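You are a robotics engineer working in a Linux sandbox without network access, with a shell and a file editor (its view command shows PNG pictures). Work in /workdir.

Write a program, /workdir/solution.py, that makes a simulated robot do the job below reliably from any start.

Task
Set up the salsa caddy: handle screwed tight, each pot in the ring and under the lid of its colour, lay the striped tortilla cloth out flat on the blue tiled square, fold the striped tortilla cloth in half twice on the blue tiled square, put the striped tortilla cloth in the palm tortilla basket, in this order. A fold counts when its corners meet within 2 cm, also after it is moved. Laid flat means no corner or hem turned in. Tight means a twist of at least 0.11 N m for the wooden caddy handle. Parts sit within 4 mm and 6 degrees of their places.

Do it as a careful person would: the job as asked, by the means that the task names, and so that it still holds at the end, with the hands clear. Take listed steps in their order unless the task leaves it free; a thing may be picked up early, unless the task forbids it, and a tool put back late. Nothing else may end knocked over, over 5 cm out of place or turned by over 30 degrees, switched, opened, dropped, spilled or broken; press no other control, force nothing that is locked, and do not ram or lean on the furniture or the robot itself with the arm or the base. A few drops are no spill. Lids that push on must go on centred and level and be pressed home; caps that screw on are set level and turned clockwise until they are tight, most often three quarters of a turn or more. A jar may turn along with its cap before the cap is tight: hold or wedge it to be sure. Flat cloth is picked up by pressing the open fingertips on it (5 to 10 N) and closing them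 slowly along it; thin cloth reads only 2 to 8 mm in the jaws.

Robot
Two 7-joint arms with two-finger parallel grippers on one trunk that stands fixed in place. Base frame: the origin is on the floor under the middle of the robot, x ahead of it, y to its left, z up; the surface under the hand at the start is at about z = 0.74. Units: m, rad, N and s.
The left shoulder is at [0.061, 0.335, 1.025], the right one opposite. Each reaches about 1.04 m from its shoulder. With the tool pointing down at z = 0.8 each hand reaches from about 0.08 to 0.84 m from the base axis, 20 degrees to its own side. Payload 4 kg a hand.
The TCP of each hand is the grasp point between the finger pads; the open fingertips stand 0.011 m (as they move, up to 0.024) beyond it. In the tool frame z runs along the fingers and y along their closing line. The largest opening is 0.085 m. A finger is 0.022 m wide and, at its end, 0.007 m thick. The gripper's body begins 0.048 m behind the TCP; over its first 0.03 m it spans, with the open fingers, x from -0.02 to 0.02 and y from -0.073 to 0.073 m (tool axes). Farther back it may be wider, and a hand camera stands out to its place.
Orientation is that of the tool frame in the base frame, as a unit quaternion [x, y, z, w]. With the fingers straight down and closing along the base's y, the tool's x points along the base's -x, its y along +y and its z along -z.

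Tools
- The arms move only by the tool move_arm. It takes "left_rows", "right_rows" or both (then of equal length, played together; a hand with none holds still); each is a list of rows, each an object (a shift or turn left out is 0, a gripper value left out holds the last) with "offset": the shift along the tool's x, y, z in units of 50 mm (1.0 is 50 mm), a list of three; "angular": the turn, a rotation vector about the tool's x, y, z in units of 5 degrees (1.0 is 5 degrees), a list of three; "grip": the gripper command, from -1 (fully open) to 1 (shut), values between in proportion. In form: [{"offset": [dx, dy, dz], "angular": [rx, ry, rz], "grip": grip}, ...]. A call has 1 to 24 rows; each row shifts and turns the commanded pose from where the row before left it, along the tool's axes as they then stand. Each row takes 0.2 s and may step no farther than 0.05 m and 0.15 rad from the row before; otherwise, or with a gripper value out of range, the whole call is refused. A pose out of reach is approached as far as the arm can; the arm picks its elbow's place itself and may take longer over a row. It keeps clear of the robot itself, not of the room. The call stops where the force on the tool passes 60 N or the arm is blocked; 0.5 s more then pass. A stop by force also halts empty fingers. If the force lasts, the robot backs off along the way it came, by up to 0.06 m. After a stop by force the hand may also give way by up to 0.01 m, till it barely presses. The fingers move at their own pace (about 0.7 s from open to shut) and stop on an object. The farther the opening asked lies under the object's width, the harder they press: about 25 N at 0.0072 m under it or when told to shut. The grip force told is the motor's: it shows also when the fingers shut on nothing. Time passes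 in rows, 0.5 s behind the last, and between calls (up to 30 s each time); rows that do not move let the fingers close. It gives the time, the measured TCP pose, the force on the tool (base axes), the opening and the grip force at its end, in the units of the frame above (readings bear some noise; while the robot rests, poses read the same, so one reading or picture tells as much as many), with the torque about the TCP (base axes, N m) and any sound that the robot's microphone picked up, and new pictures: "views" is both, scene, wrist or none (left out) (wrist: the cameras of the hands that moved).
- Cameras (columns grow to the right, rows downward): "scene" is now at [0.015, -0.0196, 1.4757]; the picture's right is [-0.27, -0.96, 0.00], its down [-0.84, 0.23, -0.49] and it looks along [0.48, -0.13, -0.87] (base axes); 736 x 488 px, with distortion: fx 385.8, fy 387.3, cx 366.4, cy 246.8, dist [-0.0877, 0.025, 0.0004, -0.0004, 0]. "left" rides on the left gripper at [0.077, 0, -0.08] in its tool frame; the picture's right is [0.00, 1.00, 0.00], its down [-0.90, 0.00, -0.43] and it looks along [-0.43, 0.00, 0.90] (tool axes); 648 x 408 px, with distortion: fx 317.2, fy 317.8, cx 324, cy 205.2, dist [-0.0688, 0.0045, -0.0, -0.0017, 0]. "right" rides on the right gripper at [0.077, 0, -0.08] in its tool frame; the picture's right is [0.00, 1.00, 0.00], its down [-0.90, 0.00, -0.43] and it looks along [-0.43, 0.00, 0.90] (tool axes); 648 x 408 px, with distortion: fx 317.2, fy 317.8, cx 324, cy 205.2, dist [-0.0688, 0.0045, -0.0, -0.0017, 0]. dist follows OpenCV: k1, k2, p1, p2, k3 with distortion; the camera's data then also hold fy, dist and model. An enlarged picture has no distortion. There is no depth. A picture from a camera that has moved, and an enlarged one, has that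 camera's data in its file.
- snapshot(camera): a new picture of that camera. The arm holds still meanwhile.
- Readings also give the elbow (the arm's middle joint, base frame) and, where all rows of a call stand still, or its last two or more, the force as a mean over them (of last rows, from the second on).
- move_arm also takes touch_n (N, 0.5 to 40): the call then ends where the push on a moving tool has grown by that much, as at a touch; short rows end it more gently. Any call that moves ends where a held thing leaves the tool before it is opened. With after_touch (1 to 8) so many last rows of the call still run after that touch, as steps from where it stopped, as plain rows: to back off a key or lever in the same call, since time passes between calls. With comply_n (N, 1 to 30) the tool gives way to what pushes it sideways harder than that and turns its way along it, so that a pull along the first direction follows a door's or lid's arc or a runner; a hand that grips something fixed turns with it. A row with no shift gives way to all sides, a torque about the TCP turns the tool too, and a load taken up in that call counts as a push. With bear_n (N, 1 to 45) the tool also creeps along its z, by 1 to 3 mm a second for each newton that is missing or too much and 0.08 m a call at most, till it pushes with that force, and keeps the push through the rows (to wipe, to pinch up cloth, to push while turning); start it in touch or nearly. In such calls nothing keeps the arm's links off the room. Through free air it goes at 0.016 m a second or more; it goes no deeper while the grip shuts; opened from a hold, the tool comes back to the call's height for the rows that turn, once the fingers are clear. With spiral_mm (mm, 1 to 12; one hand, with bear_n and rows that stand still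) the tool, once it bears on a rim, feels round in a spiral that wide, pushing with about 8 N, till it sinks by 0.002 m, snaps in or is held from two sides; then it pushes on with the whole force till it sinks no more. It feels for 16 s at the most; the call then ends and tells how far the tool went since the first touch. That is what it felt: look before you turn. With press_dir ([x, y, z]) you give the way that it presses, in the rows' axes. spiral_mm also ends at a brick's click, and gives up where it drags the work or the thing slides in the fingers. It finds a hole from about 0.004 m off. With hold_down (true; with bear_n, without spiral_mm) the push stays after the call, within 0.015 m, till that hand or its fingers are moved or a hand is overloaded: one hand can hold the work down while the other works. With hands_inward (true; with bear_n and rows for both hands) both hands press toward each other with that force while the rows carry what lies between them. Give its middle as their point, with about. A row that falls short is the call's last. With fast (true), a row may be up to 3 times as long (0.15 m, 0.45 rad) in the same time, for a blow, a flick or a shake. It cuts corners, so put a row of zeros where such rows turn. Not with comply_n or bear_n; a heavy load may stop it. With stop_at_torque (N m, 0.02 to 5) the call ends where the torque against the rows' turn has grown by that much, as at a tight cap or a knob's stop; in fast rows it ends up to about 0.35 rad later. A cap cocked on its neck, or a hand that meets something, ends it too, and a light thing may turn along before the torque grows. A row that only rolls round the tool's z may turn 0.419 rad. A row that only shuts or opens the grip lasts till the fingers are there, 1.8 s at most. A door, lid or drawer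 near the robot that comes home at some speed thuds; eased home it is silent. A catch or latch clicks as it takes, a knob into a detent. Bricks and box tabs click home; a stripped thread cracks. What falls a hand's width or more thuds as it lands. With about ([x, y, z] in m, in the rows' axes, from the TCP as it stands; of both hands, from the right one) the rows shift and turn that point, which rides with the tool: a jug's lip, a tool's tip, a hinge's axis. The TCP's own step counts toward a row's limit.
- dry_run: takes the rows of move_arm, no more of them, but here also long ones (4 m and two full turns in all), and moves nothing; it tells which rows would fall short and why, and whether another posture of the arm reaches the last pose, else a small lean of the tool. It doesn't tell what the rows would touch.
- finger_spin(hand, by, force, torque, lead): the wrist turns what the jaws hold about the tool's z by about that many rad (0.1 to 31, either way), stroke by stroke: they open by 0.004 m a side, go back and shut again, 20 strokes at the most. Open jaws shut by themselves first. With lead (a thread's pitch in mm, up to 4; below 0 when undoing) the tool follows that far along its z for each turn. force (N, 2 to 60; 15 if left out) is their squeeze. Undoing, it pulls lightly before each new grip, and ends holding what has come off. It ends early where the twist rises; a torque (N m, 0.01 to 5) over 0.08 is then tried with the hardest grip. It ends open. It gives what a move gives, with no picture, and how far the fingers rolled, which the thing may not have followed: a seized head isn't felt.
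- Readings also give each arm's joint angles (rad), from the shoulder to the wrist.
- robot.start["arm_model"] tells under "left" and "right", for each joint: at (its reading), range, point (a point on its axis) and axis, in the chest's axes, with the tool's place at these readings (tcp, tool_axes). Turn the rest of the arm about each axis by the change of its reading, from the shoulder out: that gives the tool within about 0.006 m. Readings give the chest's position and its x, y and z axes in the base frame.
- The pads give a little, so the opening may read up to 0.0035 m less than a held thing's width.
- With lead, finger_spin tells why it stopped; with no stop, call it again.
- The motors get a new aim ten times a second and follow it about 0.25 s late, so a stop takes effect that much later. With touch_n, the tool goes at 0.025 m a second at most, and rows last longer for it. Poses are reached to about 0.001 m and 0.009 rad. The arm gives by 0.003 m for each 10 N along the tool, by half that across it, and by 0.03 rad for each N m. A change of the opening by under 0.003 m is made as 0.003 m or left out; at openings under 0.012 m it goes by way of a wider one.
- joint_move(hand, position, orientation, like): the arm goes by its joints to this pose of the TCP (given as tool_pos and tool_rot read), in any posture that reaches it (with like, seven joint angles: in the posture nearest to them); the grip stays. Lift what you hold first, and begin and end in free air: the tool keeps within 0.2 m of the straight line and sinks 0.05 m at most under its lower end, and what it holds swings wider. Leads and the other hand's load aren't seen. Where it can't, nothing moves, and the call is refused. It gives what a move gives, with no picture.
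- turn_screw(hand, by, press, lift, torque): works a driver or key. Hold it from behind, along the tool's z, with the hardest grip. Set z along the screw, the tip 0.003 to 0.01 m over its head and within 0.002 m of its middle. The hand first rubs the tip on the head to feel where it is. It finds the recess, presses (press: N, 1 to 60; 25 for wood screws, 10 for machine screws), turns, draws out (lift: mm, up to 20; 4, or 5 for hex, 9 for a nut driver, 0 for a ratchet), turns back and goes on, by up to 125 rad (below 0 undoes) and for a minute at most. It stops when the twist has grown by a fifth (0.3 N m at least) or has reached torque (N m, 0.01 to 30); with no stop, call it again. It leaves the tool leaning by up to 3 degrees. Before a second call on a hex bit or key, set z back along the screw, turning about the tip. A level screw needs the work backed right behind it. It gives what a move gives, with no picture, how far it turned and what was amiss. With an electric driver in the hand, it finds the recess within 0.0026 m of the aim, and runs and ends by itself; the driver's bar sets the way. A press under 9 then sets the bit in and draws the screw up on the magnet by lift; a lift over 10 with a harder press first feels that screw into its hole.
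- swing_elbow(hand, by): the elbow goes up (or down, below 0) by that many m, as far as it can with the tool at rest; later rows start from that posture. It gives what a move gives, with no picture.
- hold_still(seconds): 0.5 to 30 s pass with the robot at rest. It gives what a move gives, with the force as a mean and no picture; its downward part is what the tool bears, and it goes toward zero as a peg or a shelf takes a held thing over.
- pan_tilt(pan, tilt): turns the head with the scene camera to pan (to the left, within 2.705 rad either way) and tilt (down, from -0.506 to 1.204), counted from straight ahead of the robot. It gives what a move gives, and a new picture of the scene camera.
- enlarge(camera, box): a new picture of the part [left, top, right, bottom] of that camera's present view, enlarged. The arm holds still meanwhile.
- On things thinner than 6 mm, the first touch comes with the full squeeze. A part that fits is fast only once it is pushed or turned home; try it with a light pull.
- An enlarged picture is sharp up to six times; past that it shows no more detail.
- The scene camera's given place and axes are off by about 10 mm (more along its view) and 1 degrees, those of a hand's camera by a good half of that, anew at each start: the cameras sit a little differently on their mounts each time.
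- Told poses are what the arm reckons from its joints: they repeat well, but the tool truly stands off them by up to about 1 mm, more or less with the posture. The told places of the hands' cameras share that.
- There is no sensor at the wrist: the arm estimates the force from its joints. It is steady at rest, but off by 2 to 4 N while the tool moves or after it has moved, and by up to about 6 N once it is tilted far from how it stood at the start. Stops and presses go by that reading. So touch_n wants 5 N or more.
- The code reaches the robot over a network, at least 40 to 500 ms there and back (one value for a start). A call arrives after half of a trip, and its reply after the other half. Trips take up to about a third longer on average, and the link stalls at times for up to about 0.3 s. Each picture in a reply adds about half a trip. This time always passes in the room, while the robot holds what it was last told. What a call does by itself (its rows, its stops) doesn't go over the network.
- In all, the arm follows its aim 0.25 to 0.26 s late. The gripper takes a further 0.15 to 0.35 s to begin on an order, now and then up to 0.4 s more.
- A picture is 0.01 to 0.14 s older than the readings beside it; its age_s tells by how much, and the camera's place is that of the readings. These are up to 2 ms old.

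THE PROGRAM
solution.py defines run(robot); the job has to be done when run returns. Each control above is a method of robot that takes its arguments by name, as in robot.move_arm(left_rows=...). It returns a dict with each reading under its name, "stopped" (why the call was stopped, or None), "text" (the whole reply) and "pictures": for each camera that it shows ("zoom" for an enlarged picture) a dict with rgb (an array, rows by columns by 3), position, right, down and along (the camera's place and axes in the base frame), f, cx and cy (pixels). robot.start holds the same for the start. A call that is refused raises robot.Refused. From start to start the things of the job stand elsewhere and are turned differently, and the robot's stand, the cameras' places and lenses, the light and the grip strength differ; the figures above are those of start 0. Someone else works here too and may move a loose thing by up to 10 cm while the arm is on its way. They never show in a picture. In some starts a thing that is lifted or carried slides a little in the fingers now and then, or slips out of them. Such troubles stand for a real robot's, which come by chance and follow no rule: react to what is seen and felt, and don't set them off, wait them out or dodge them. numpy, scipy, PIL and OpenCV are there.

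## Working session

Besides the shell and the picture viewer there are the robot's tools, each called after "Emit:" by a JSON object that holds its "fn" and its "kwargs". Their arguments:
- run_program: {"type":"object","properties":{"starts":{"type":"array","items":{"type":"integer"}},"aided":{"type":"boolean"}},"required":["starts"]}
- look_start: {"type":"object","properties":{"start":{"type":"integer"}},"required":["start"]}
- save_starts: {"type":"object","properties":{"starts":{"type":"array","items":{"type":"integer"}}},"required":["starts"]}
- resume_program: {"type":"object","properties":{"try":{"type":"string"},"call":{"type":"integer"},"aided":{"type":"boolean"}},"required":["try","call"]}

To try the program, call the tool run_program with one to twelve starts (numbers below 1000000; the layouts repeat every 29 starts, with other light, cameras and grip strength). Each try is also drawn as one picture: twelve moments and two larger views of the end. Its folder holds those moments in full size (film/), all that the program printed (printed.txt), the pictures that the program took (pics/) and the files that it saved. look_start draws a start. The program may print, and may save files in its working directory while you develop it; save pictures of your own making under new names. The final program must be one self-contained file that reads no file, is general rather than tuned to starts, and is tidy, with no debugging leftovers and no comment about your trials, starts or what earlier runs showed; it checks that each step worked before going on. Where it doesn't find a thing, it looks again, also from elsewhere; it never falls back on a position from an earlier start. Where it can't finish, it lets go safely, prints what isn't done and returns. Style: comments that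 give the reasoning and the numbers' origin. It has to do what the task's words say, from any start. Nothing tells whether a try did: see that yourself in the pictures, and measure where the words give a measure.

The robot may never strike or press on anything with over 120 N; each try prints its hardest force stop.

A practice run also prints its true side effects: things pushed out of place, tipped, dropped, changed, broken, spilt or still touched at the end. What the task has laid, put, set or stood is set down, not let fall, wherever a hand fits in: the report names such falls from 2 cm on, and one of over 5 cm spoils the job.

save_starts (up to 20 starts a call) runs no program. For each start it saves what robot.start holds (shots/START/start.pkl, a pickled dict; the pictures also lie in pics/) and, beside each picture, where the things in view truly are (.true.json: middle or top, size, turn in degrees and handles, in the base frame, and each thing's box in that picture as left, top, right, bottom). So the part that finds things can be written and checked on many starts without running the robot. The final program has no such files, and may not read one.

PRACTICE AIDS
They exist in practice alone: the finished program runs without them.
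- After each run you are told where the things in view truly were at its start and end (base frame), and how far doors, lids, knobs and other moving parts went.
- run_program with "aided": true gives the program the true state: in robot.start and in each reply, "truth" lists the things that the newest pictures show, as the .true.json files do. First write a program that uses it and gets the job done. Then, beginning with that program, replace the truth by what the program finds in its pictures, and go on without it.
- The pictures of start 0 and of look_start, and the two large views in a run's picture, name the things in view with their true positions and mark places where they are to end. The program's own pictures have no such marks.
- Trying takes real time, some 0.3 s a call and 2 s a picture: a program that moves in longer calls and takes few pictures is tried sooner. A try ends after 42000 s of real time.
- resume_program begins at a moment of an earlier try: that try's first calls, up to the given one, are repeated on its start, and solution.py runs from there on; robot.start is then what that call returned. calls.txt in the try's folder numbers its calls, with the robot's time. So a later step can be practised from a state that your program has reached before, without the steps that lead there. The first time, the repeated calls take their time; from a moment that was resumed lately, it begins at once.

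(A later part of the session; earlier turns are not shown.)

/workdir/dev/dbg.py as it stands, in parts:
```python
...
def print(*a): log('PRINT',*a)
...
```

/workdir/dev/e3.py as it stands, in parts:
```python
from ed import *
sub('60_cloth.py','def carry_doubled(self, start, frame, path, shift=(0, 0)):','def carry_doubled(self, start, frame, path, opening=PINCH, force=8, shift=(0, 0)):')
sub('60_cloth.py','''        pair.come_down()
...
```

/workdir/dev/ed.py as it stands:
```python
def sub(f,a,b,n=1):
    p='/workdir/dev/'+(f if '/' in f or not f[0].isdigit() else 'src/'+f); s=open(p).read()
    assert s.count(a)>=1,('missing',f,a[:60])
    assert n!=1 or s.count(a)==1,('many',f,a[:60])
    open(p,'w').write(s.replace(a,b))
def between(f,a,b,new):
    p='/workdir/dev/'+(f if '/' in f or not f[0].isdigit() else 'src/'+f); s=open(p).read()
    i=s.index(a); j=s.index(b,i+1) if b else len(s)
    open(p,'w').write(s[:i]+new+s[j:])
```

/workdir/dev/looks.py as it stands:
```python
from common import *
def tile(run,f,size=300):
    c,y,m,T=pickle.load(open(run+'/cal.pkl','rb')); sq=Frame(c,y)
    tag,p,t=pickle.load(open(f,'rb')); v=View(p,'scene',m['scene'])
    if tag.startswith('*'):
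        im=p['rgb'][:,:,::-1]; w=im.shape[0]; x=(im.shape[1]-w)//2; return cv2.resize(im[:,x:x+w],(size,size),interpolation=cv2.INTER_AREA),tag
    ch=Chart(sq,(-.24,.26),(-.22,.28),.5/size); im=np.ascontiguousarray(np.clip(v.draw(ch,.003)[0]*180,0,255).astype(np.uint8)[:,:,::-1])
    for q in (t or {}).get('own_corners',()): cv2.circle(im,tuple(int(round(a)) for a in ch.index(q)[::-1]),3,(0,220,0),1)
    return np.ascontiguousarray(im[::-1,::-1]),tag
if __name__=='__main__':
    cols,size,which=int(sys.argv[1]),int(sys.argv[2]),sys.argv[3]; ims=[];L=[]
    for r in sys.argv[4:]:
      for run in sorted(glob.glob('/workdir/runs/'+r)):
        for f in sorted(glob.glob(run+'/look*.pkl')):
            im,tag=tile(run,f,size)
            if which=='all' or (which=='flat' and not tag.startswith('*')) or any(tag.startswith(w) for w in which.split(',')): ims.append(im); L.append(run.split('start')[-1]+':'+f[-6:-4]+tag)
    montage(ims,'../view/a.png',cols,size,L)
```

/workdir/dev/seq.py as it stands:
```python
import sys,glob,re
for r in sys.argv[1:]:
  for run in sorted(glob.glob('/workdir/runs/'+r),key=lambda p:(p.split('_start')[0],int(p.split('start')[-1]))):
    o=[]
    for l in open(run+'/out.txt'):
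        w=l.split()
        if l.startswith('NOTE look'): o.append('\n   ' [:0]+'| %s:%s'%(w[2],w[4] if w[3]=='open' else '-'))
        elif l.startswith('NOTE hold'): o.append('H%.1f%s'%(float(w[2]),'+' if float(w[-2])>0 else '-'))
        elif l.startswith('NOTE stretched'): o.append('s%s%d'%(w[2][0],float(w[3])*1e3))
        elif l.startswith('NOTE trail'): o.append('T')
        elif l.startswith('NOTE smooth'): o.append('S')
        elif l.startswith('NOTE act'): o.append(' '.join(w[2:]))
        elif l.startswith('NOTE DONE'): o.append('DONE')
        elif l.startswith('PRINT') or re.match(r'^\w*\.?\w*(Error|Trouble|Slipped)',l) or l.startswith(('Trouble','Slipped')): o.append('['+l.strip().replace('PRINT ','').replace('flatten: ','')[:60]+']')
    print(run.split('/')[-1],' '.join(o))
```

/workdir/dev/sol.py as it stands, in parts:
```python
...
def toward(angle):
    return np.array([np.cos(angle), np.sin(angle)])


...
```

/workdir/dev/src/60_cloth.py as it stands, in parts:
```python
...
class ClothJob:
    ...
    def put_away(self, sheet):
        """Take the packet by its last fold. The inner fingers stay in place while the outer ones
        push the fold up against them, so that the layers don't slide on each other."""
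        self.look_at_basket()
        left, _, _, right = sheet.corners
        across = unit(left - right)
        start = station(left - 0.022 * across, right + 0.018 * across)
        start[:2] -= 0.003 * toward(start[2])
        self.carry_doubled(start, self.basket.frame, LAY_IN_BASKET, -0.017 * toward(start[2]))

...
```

Emit:
{"fn": "resume_program", "kwargs": {"try": "073_start132", "call": 125, "aided": true}}

```text
start 132: the program ran to its end; ended at 333 s after 39 calls; force stops 0; side effects: none; picture: runs/076_start132/film.png
truly, at the start (base frame, m): stone caddy base middle [0.585, -0.22, 0.756], turned -90.0 degrees; red salsa pot middle [0.423, -0.136, 0.769], turned -94.0 degrees; red pot lid middle [0.322, -0.246, 0.763], turned -91.0 degrees; green salsa pot middle [0.402, -0.247, 0.769], turned -91.0 degrees; green pot lid middle [0.276, -0.321, 0.762], turned -172.0 degrees; white cream pot middle [0.401, -0.325, 0.769], turned -91.0 degrees; white pot lid middle [0.323, -0.168, 0.763], turned -91.0 degrees; wooden caddy handle middle [0.39, -0.403, 0.81], turned -91.0 degrees; striped tortilla cloth middle [0.668, 0.474, 0.757], its own corners [[0.78, 0.442, 0.75], [0.714, 0.498, 0.742], [0.665, 0.478, 0.771], [0.723, 0.442, 0.779]], 20% lying open; blue tiled square top [0.465, 0.08, 0.74], turned 90.0 degrees; tortilla basket top [0.393, 0.397, 0.745], turned -87.0 degrees; palm tortilla basket middle [0.393, 0.397, 0.76], turned -87.0 degrees; purple prep board middle [0.362, -0.283, 0.744], turned -91.0 degrees; caddy leaflet middle [0.835, 0.104, 0.873], turned -86.0 degrees
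truly, at the end (base frame, m): stone caddy base middle [0.585, -0.22, 0.756], turned -90.0 degrees; red salsa pot middle [0.423, -0.136, 0.769], turned -94.0 degrees; red pot lid middle [0.322, -0.246, 0.763], turned -91.0 degrees; green salsa pot middle [0.402, -0.247, 0.769], turned -91.0 degrees; green pot lid middle [0.276, -0.321, 0.762], turned -172.0 degrees; white cream pot middle [0.401, -0.325, 0.769], turned -91.0 degrees; white pot lid middle [0.323, -0.168, 0.763], turned -91.0 degrees; wooden caddy handle middle [0.39, -0.403, 0.81], turned -91.0 degrees; striped tortilla cloth middle [0.435, 0.102, 0.744], its own corners [[0.385, 0.184, 0.745], [0.368, 0.173, 0.741], [0.366, 0.176, 0.741], [0.367, 0.172, 0.75]], 27% lying open; blue tiled square top [0.465, 0.08, 0.74], turned 90.0 degrees; tortilla basket top [0.393, 0.397, 0.745], turned -87.0 degrees; palm tortilla basket middle [0.393, 0.397, 0.76], turned -87.0 degrees; purple prep board middle [0.362, -0.283, 0.744], turned -91.0 degrees
```

Emit:
{"fn": "resume_program", "kwargs": {"try": "073_start130", "call": 113, "aided": true}}

```text
start 130: the program ran to its end; ended at 336 s after 41 calls; force stops 0; side effects: none; picture: runs/077_start130/film.png
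truly, at the start (base frame, m): stone caddy base middle [0.559, -0.22, 0.756], turned -84.0 degrees; red salsa pot middle [0.363, -0.186, 0.769], turned 141.0 degrees; red pot lid middle [0.283, -0.288, 0.763], turned -88.0 degrees; green salsa pot middle [0.275, -0.47, 0.769], turned 65.0 degrees; green pot lid middle [0.285, -0.366, 0.763], turned -88.0 degrees; white cream pot middle [0.365, -0.363, 0.769], turned -88.0 degrees; white pot lid middle [0.28, -0.21, 0.763], turned -88.0 degrees; wooden caddy handle middle [0.357, -0.442, 0.81], turned -88.0 degrees; striped tortilla cloth middle [0.605, 0.383, 0.756], its own corners [[0.729, 0.35, 0.766], [0.675, 0.429, 0.743], [0.564, 0.349, 0.747], [0.629, 0.351, 0.747]], 24% lying open; blue tiled square top [0.415, 0.03, 0.74], turned 90.0 degrees; tortilla basket top [0.34, 0.361, 0.745], turned -88.0 degrees; palm tortilla basket middle [0.34, 0.361, 0.76], turned -88.0 degrees; caddy leaflet middle [0.821, -0.075, 0.873], turned -90.0 degrees; purple prep board middle [0.324, -0.322, 0.744], turned -88.0 degrees
truly, at the end (base frame, m): stone caddy base middle [0.559, -0.22, 0.756], turned -84.0 degrees; red salsa pot middle [0.363, -0.186, 0.769], turned 141.0 degrees; red pot lid middle [0.283, -0.288, 0.763], turned -88.0 degrees; green salsa pot middle [0.275, -0.47, 0.769], turned 65.0 degrees; green pot lid middle [0.285, -0.366, 0.763], turned -88.0 degrees; white cream pot middle [0.365, -0.363, 0.769], turned -88.0 degrees; white pot lid middle [0.28, -0.21, 0.763], turned -88.0 degrees; wooden caddy handle middle [0.357, -0.442, 0.81], turned -88.0 degrees; striped tortilla cloth middle [0.384, 0.06, 0.744], its own corners [[0.32, 0.135, 0.741], [0.312, 0.12, 0.741], [0.311, 0.13, 0.741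], [0.313, 0.129, 0.743]], 26% lying open; blue tiled square top [0.415, 0.03, 0.74], turned 90.0 degrees; tortilla basket top [0.34, 0.361, 0.745], turned -88.0 degrees; palm tortilla basket middle [0.34, 0.361, 0.76], turned -88.0 degrees; purple prep board middle [0.324, -0.322, 0.744], turned -88.0 degrees
```

```bash
cd /workdir/runs; grep -hE "^ST|Error|Trouble|NOTE look" 07[67]*/out.txt | cut -c1-200
```

```text
ST VAR (0.04, 16, 0.04, 0.016)
ST pinch gap 261 [[130, 47, 5], [129, 44, 2], [-131, 44, 1], [-126, 46, 9]] [2.3, 6.1]
ST hang gap 48 [[17, 48, 46], [11, 40, 37], [9, 40, 40], [-31, 42, 47]] [2.3, 2.7]
ST down gap 24 [[-102, 52, 5], [-119, 40, 1], [-123, 45, 1], [-123, 41, 10]] [2.3, 2.7]
ST drag gap 23 [[-107, 56, 5], [-124, 45, 1], [-126, 48, 1], [-126, 44, 10]] [2.3, 2.7]
NOTE look 2 open 0.27 sides [155. 159. 152. 145.] blunt [ 3. 12.  9.  3.] 0.27 [[-58, 99, 5], [-75, 88, 1], [-78, 91, 1], [-77, 87, 10]]
ST laid gap 23 [[-58, 99, 5], [-75, 88, 1], [-78, 91, 1], [-77, 87, 10]] [40.3, 39.7]
ST in False
ST basket gap 22 [[-80, 103, 5], [-97, 92, 1], [-99, 95, 1], [-98, 91, 10]] [84.8, 39.9]
ST real 271
ST VAR (0.04, 16, 0.04, 0.016)
ST pinch gap 266 [[139, 36, 1], [132, 29, 1], [-127, 43, 1], [-123, 45, 1]] [3.7, 2.4]
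ST hang gap 16 [[13, 45, 35], [12, 29, 34], [2, 39, 33], [0, 39, 38]] [2.4, 2.4]
ST down gap 17 [[-112, 48, 1], [-121, 34, 1], [-124, 44, 1], [-125, 42, 2]] [2.4, 2.4]
ST drag gap 17 [[-122, 47, 1], [-130, 32, 1], [-132, 42, 1], [-132, 41, 2]] [2.4, 2.4]
NOTE look 2 open 0.26 sides [152. 152. 151. 146.] blunt [3. 7. 8. 2.] 0.27 [[-71, 106, 1], [-79, 91, 1], [-81, 101, 1], [-81, 100, 2]]
ST laid gap 17 [[-71, 106, 1], [-79, 91, 1], [-81, 101, 1], [-81, 100, 2]] [40.5, 40.5]
ST in False
ST basket gap 17 [[-95, 105, 1], [-103, 90, 1], [-104, 100, 1], [-102, 99, 3]] [85.3, 39.4]
ST real 265
```

```bash
cd /workdir/dev && python3 - <<'EOF'
from ed import *
sub('60_cloth.py','LAY_IN_BASKET, -0.017 * toward(start[2]))','LAY_IN_BASKET, shift=-0.017 * toward(start[2]))')
EOF
cat > folds.py <<'EOF'
"""corners by layer: a far left, b far right, c near right, d near left of the flat cloth"""
import sys,glob,re,numpy as np
f=lambda v:'(%3d,%3d)'%tuple(np.round(v[:2]))
for r in sys.argv[1:]:
  for run in sorted(glob.glob('/workdir/runs/'+r)):
    prev=None;pin=[];line='';order=None
    for l in open(run+'/out.txt'):
        if l.startswith('NOTE lifted'): pin=[round(x*1e3,1) for x in eval(re.search(r'\[.*?\]',l).group(0))]
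        if l.startswith('NOTE look'):
            m=re.search(r'([\d.]+) (\[\[.*\]\])',l)
            if not m: continue
            o,c=float(m.group(1)),np.array(eval(m.group(2)))
            st=0 if o>.93 else 1 if .44<o<.58 and prev==0 else 2 if .2<o<.36 and prev==1 else 3 if prev==2 and c[:,1].mean()>200 else None
            if st==0:
                if line: print(line); line=''
                order=[np.argmax(c[:,:2]@d) for d in ((1,1),(1,-1),(-1,-1),(-1,1))]; flat=c[order]
            elif st:
                c=c[order]; D=np.linalg.norm(c[:,None]-c,axis=2)
                if st==1: line=run.split('/')[-1].replace('_start',':').ljust(8)+'z%2d F1 %2d a-b%s d-c%s'%(flat[:,2].max(),max(D[0,1],D[2,3]),f(c[0]-c[1]),f(c[3]-c[2]))
                else: line+=' | %s %3d a-b%s d-c%s ab-cd%s'%('F2' if st==2 else 'B',D.max(),f(c[0]-c[1]),f(c[3]-c[2]),f((c[0]+c[1]-c[2]-c[3])/2))+(' %s'%pin if st==2 else '')
            prev=st
    if line: print(line)
EOF
python3 folds.py '06[0-6]*' '072*' '073*'
```

```text
066:100 z 1 F1  6 a-b( -4,  5) d-c(  2,  4) | F2  13 a-b( 11,  3) d-c( -1, -2) ab-cd(  7,  0) [2.7, 3.6] | B   8 a-b(  4,  2) d-c(  0, -1) ab-cd(  4,  4)
066:110 z 2 F1  5 a-b(  1,  5) d-c(  4,  4) | F2 114 a-b( 16,106) d-c( 31, 89) ab-cd( 28,  2) [2.0, 2.3]
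066:87  z23 F1 24 a-b(-17, 17) d-c( -9,  4)
066:87  z 9 F1 42 a-b( 17,-39) d-c( 21,  5) | F2  63 a-b(  8,-14) d-c( 46, -3) ab-cd(-21,-44) [2.0, 2.0]
066:90  z 5 F1  5 a-b(  1,  5) d-c(  3,  3) | F2  13 a-b(  9,  4) d-c(  2, -2) ab-cd(  8,  1) [2.9, 3.2] | B   9 a-b(  6, -1) d-c(  0, -3) ab-cd(  4, -3)
066:91  z 4 F1 23 a-b( 12, 11) d-c( 13, 19)
066:91  z 4 F1  7 a-b( -5,  3) d-c( -5,  5) | F2  25 a-b( 22,  5) d-c(  0,  3) ab-cd( 13,  4) [2.4, 2.9]
066:91  z 3 F1 10 a-b( -5,  8) d-c( -3,  2) | F2  27 a-b( 17,  3) d-c( -9,  0) ab-cd( 13,  6) [2.9, 2.9] | B  77 a-b( 36, 59) d-c( 21, 68) ab-cd( -2,  6)
066:93  z 5 F1 15 a-b( -7, 13) d-c( -5,  3) | F2  20 a-b( 17,  9) d-c( 15, 13) ab-cd(  0, -2) [2.4, 2.8]
066:93  z 9 F1 12 a-b( -6, -3) d-c( -5,  3)
066:97  z10 F1 13 a-b(  3,  4) d-c(  7,  3) | F2  18 a-b( 13,  6) d-c(  6, -1) ab-cd(  8,  0) [2.8, 3.2] | B  15 a-b(  0,  0) d-c(  4, -4) ab-cd(  0,  1)
066:99  z 3 F1  5 a-b(  3,  2) d-c(  3,  4) | F2  12 a-b(  5, -2) d-c(  3, -1) ab-cd(  6, -6) [3.4, 2.3] | B   5 a-b(  1, -2) d-c(  1, -4) ab-cd(  3,  0)
072:123 z 1 F1 24 a-b( -3,  5) d-c(-14, 20)
072:124 z 6 F1 15 a-b( 10,  2) d-c( 11, 10)
072:125 z13 F1  9 a-b(  1,  7) d-c(  2,  8)
073:130 z 6 F1 11 a-b( 10,  6) d-c(  5,  5) | F2  15 a-b(  2, 12) d-c(  0, -3) ab-cd( 11,  2) [2.7, 2.4]
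073:132 z 8 F1 10 a-b(  2,  2) d-c(  5,  5) | F2  52 a-b( 39, 35) d-c(  2, -3) ab-cd(  8, -6) [3.2, 2.7]
073:140 z 2 F1 12 a-b( -8, 10) d-c( -6,  3) | F2  36 a-b( 19,  5) d-c( -6,  1) ab-cd( 22, 10) [2.9, 3.2]
073:161 z13 F1 77 a-b( 23,  5) d-c( 19, 75)
073:169 z 2 F1  7 a-b(  2,  4) d-c(  5,  6)
```

```bash
cd /workdir/dev && python3 lk.py 6 315 073 161:2-7 140:2-9 169:2-11; ls ../runs/073_start161/film | head -20
```

```text
00_0s.png
01_16s.png
02_32s.png
03_52s.png
04_69s.png
05_92s.png
06_113s.png
07_138s.png
08_167s.png
09_196s.png
10_239s.png
11_267s.png
```

View /workdir/view/a.png

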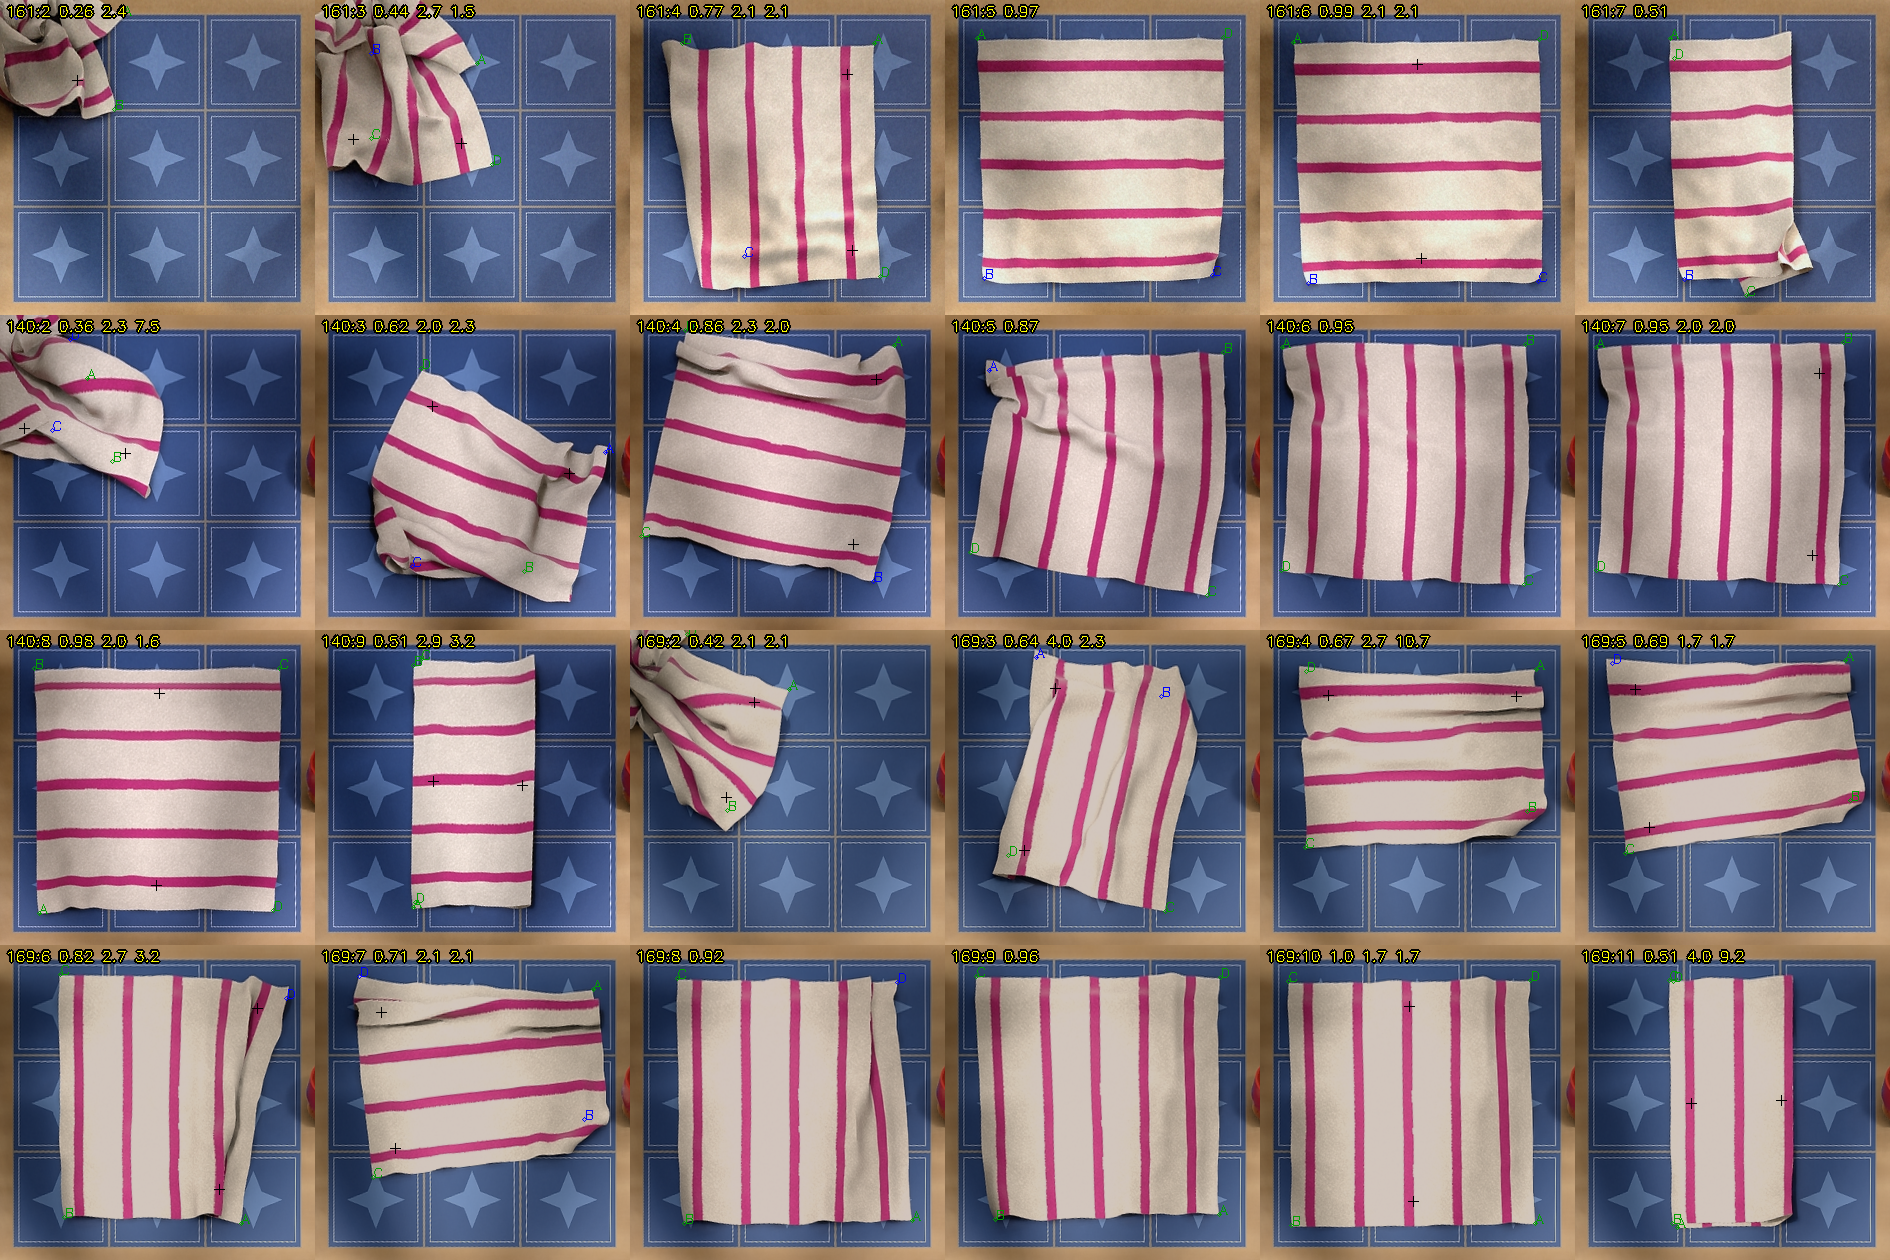

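```bash
cd /workdir/dev && grep -h "out of reach" ../runs/073_start162/out.txt | cut -c1-420 | head -3; grep -A16 "NOTE look 6" ../runs/073_start161/out.txt | sed -E 's/ Mz=[-0-9.]+//g; s/ q7=[-0-9.]+ e=\[[^]]*\]//g; s/ real=[0-9]+//' | cut -c1-260
```

```text
  #89 move_arm t=213.0 real=977  l[19] p=[0.2618, -0.2266, 1.155] F=[1.8, -0.4, 0.7] Mz=-0.06 o=0.002 g=37.4 q7=-0.682 e=[0.18, 0.0701, 1.333]  ['left hand out of reach, approached as far as the arm can: row 19 (row 19: the arm would meet the other arm; short by 0.012 m and 0.0 rad)']
PRINT flatten: a pose was out of reach
  #148 move_arm t=386.6 real=1995  l[18] p=[0.2582, -0.2317, 1.1527] F=[2.0, -1.1, 0.3] Mz=0.03 o=0.0016 g=36.5 q7=-0.674 e=[0.1761, 0.062, 1.3278]  ['left hand out of reach, approached as far as the arm can: row 18 (row 18: the arm would meet the other arm; short by 0.006 m and 0.0 rad)']
NOTE look 6 open 0.98 sides [288. 288. 289. 295.] blunt [4. 6. 6. 3.] 0.99 [[138, 149, 1], [-153, 131, 6], [-150, -147, 13], [142, -147, 1]]
NOTE pair [ 0.4583  0.0769 -1.5443  0.2324  0.004   0.    ] (0, 0) 0.015
  #110 move_arm t=228.7  l[24] p=[0.5856, 0.0954, 0.9566] F=[1.7, 0.2, 0.2] o=0.0399 g=0.0 r[24] p=[0.3319, 0.0575, 0.9549] F=[0.0, -0.7, 0.5] o=0.0399 g=0.2  
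  #111 move_arm t=230.9  l[8] p=[0.5765, 0.0816, 0.7665] F=[1.3, 0.4, -0.5] o=0.0399 g=0.1 r[8] p=[0.3408, 0.0724, 0.7645] F=[0.7, -1.2, 2.2] o=0.0396 g=0.1  
  #112 move_arm t=232.3 {'bear_n': 8} l[4] p=[0.5777, 0.0812, 0.7637] F=[-0.4, 0.6, 9.0] o=0.0405 g=1.1 r[4] p=[0.3414, 0.0728, 0.7638] F=[0.0, -2.3, 7.6] o=0.0399 g=0.4  
  #113 move_arm t=233.6 {'bear_n': 8} l[4] p=[0.5776, 0.0813, 0.7637] F=[0.2, 0.3, 7.4] o=0.0405 g=1.0 r[4] p=[0.3415, 0.0731, 0.7637] F=[-0.4, -2.4, 8.1] o=0.0399 g=0.6  
  #114 move_arm t=239.0 {'bear_n': 8} l[12] p=[0.5762, 0.0794, 0.7653] F=[0.9, 0.9, 7.8] o=0.0021 g=22.4 r[12] p=[0.3422, 0.0745, 0.7654] F=[-0.2, -1.1, 7.4] o=0.0021 g=23.0  
NOTE pinch [0.0021, 0.0021] [22.4, 23.0]
  #115 snapshot left
PEEK [[142, 130, 1], [-151, 116, 6], [-153, -131, 12], [140, -131, 1]]
  #116 move_arm t=243.9  l[21] p=[0.5788, 0.2492, 0.9341] F=[1.6, 0.1, 0.3] o=0.0021 g=23.3 r[21] p=[0.3475, 0.2506, 0.934] F=[0.2, -1.2, 1.8] o=0.0021 g=22.3  
  #117 move_arm t=245.1  l[3] p=[0.5789, 0.2497, 0.9342] F=[1.4, 0.1, -0.4] o=0.0021 g=22.6 r[3] p=[0.3475, 0.2501, 0.9341] F=[0.0, -1.1, 1.7] o=0.0021 g=22.7  
NOTE lifted [0.0021, 0.0021]
  #118 snapshot left
PEEK [[148, 181, 38], [-142, 194, 45], [-149, 105, 92], [133, 158, 36]]
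  #119 move_arm t=249.2  l[17] p=[0.5784, 0.02, 0.7715] F=[0.9, 1.8, -0.1] o=0.0021 g=22.4 r[17] p=[0.3502, 0.0206, 0.7724] F=[0.2, 0.4, 2.4] o=0.0021 g=22.6  
  #120 move_arm t=250.9  l[4] p=[0.5784, 0.0202, 0.7718] F=[1.0, 1.8, -0.2] o=0.0219 g=0.1 r[4] p=[0.3502, 0.0203, 0.7722] F=[-0.2, 0.1, 1.9] o=0.0219 g=0.0  
```

View /workdir/runs/073_start161/film/10_239s.png

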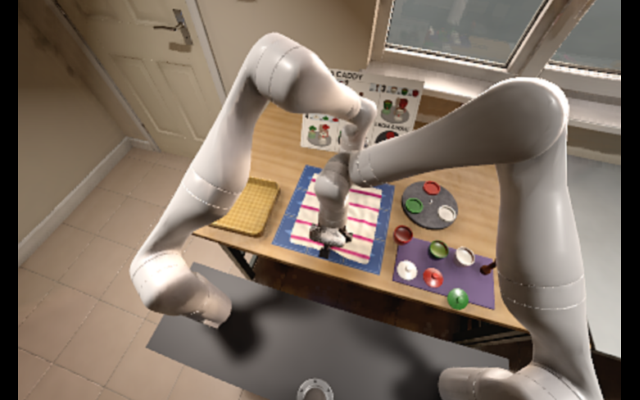

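```bash
cd /workdir/dev && python3 seq.py '04[4-9]*' '05[0-9]*' '066*' | awk 'length($0)>90' | sed -E 's/ s[TF][0-9]+//g; s/\| [0-9]+:0?//g; s/_start/:/; s/CADDY@[0-9]+//; s/\[[^]]*\]/!/g' | cut -c1-260
```

```text
050:66 ! ! !
050:73 ! !
050:82 ! ! !
066:87  - .31 H0.6+ .49 T .40 H0.6- ! .40 T .38 T .30 T .32 T .23 H0.5+ .34 H0.7- .44 H0.8+ .77 H1.4- .96 S0:19 .97 .50 ! .50 H1.5+ .51 H1.3+ .58 H1.2+ .97 S2:24 .98 .51 .29 ! END 63
066:88  - .26 T .22 T .27 T .34 H0.5+ .39 T .24 T .27 T ! .28 T .29 H1.2+ T .27 T .32 T .29 H0.6- .45 H0.8+ .48 H0.8+ .51 H0.7- .64 H1.0+ .77 H0.6- .78 H0.9+ .80 H1.0- .80 H1.0+ .86 U3:34 1.5 END 321
066:90 ! !  - .31 H0.9- .64 H1.1+ .77 H1.5- .86 U0:30 1.4 .84 H1.4+ .97 S2:21 .97 S1:14 .98 .50 .26 .12 .25 DONE END 10
066:91  - .32 H0.9- .93 S0:40 .97 S2:16 .98 .49 ! .49 H1.3+ .98 .50 .27 ! .27 H0.9- .48 H1.4+ .47 H1.2+ .46 H1.2- .43 H1.8+ .69 H1.3+ .78 H1.5- .99 .50 .27 .08 .28 ! END 77
066:93  - .34 T .35 H0.7+ ! .39 H0.7+ .89 S0:50 .88 S2:33 .91 S3:14 .92 S1:14 .94 H1.5+ .98 S1:14 .99 .50 .26 ! .26 H0.8+ .22 T .33 H0.7+ .84 H1.4+ .92 S2:39 .94 S1:29 .96 H1.5- .98 .50 END 50
066:97 !  - .24 H0.5- .45 H0.6+ .75 H1.4- .92 S0:41 .94 S2:28x S1:16 .95 S3:16 .97 H1.5+ .97 .50 .26 .11 .26 DONE END 15
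066:98  - .26 H0.5- .38 H0.6+ ! .39 H0.8+ .77 H1.2- .93 S0:40 .94 S1:22 .95 S2:19 .95 U1:17 0.0 .95 S3:14 .96 U3:10 0.0 .95 H1.5+ .97 S1:30 .98 S2:23 .97 U2:19 0.0 .97 H1.4+ .98 S0:29 .95 S1:21 .96 U1:19 0.0 .96 H1.4+ .97 S0:26 .95 S1:22 END 419
066:99 ! !  - .32 H0.8+ .60 H1.1+ .91 S2:39 .97 S0:23 .98 .50 .26 - .26 DONE END 5
066:100  - .33 H0.8- .56 H1.4+ .93 S0:39 .97 S2:17 .98 .50 .26 - .26 DONE END 8
066:106  .02 .30 T .42 T .29 H0.6- .35 H1.1+ .37 T .32 H1.0+ .48 H1.0- .47 H1.2+ .44 H1.4+ .44 H1.0+ .67 H1.2- ! .67 H1.3+ .62 H1.2- .93 S0:45 .90 U1:41 0.0 .91 U3:18 1.6 .77 H1.5+ .84 H1.2+ .72 H1.4- .79 H1.6+ .97 S0:27 END 407
066:108  - .30 H0.5- .57 H1.1+ .91 S0:32 .96 S2:26 .96 H1.5- .89 S2:44 .97 S3:19 .97 U3:12 0.0 .97 H1.5+ .94 S2:39 .96 S1:16 .97 U2:11 0.0 .98 H1.6+ .98 S2:17 .97 U3:10 0.0 .97 H1.6+ .97 S1:19 .98 S2:15 .98 U2:10 0.0 .98 H1.4+ .98 S1:15 END 419
066:110  - .32 H0.5+ T .37 T .30 H0.7- .61 H1.4+ .72 H1.5- .82 H1.5+ .92 S0:36x S2:18 .96 H1.5+ .96 S1:27 .98 .50 .30 ! .29 H0.5- .26 H0.8+ .54 H1.3+ .75 H1.2+ .90 U2:26 0.0 .90 S0:42 .91 S3:38 .96 S1:28 .96 S2:25 END 415
```

```bash
cd /workdir/dev && python3 lk.py 6 315 072 120:8-13 122:4-6 126:10-12; grep -A9 "U1.0:26" ../runs/072_start120/out.txt | sed -E 's/ Mz=[-0-9.]+//g; s/ q7=[-0-9.]+ e=\[[^]]*\]//g; s/ real=[0-9]+//' | cut -c1-220
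```

```text
NOTE act U1.0:26(32,33)
NOTE pair [0.5146 0.1407 1.7738 0.1442 0.004  0.    ] (0, 0) 0.0149
  #173 move_arm t=423.0  l[24] p=[0.4, 0.163, 0.9687] F=[0.3, 1.6, 0.7] o=0.0043 g=0.0 r[24] p=[0.6067, 0.0724, 0.9683] F=[0.1, -3.5, -0.4] o=0.0055 g=0.0  
  #174 move_arm t=426.3  l[13] p=[0.4423, 0.1261, 0.766] F=[0.4, 1.3, 3.8] o=0.0043 g=0.1 r[13] p=[0.584, 0.1544, 0.7659] F=[0.1, -2.6, -1.2] o=0.0055 g=0.0  
  #175 move_arm t=427.7 {'bear_n': 8} l[4] p=[0.4425, 0.126, 0.7659] F=[0.3, 1.3, 7.6] o=0.0039 g=0.1 r[4] p=[0.5852, 0.1562, 0.7651] F=[-0.8, -3.5, 7.2] o=0.0055 g=0.0  
  #176 move_arm t=429.2 {'bear_n': 8} l[4] p=[0.4426, 0.1258, 0.7659] F=[0.0, 2.5, 7.8] o=0.0043 g=0.1 r[4] p=[0.5856, 0.1565, 0.7651] F=[-2.0, -4.2, 8.8] o=0.0055 g=0.0  
  #177 move_arm t=431.4 {'bear_n': 30} r[4] p=[0.5866, 0.1595, 0.7647] F=[-3.7, -5.2, 26.7] o=0.0055 g=0.1  
  #178 move_arm t=432.9 {'bear_n': 30} r[4] p=[0.5866, 0.1596, 0.7647] F=[-4.7, -5.6, 30.0] o=0.0059 g=0.1  
  #179 move_arm t=436.0 {'bear_n': 30} r[12] p=[0.676, 0.1645, 0.766] F=[-3.8, -4.2, 23.1] o=0.007 g=1.5  
  #180 move_arm t=437.0  l[2] p=[0.4407, 0.126, 0.7867] F=[-0.3, 1.9, -0.4] o=0.0043 g=0.1 r[2] p=[0.6768, 0.1598, 0.767] F=[0.2, -2.2, 3.8] o=0.0051 g=0.0  
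```

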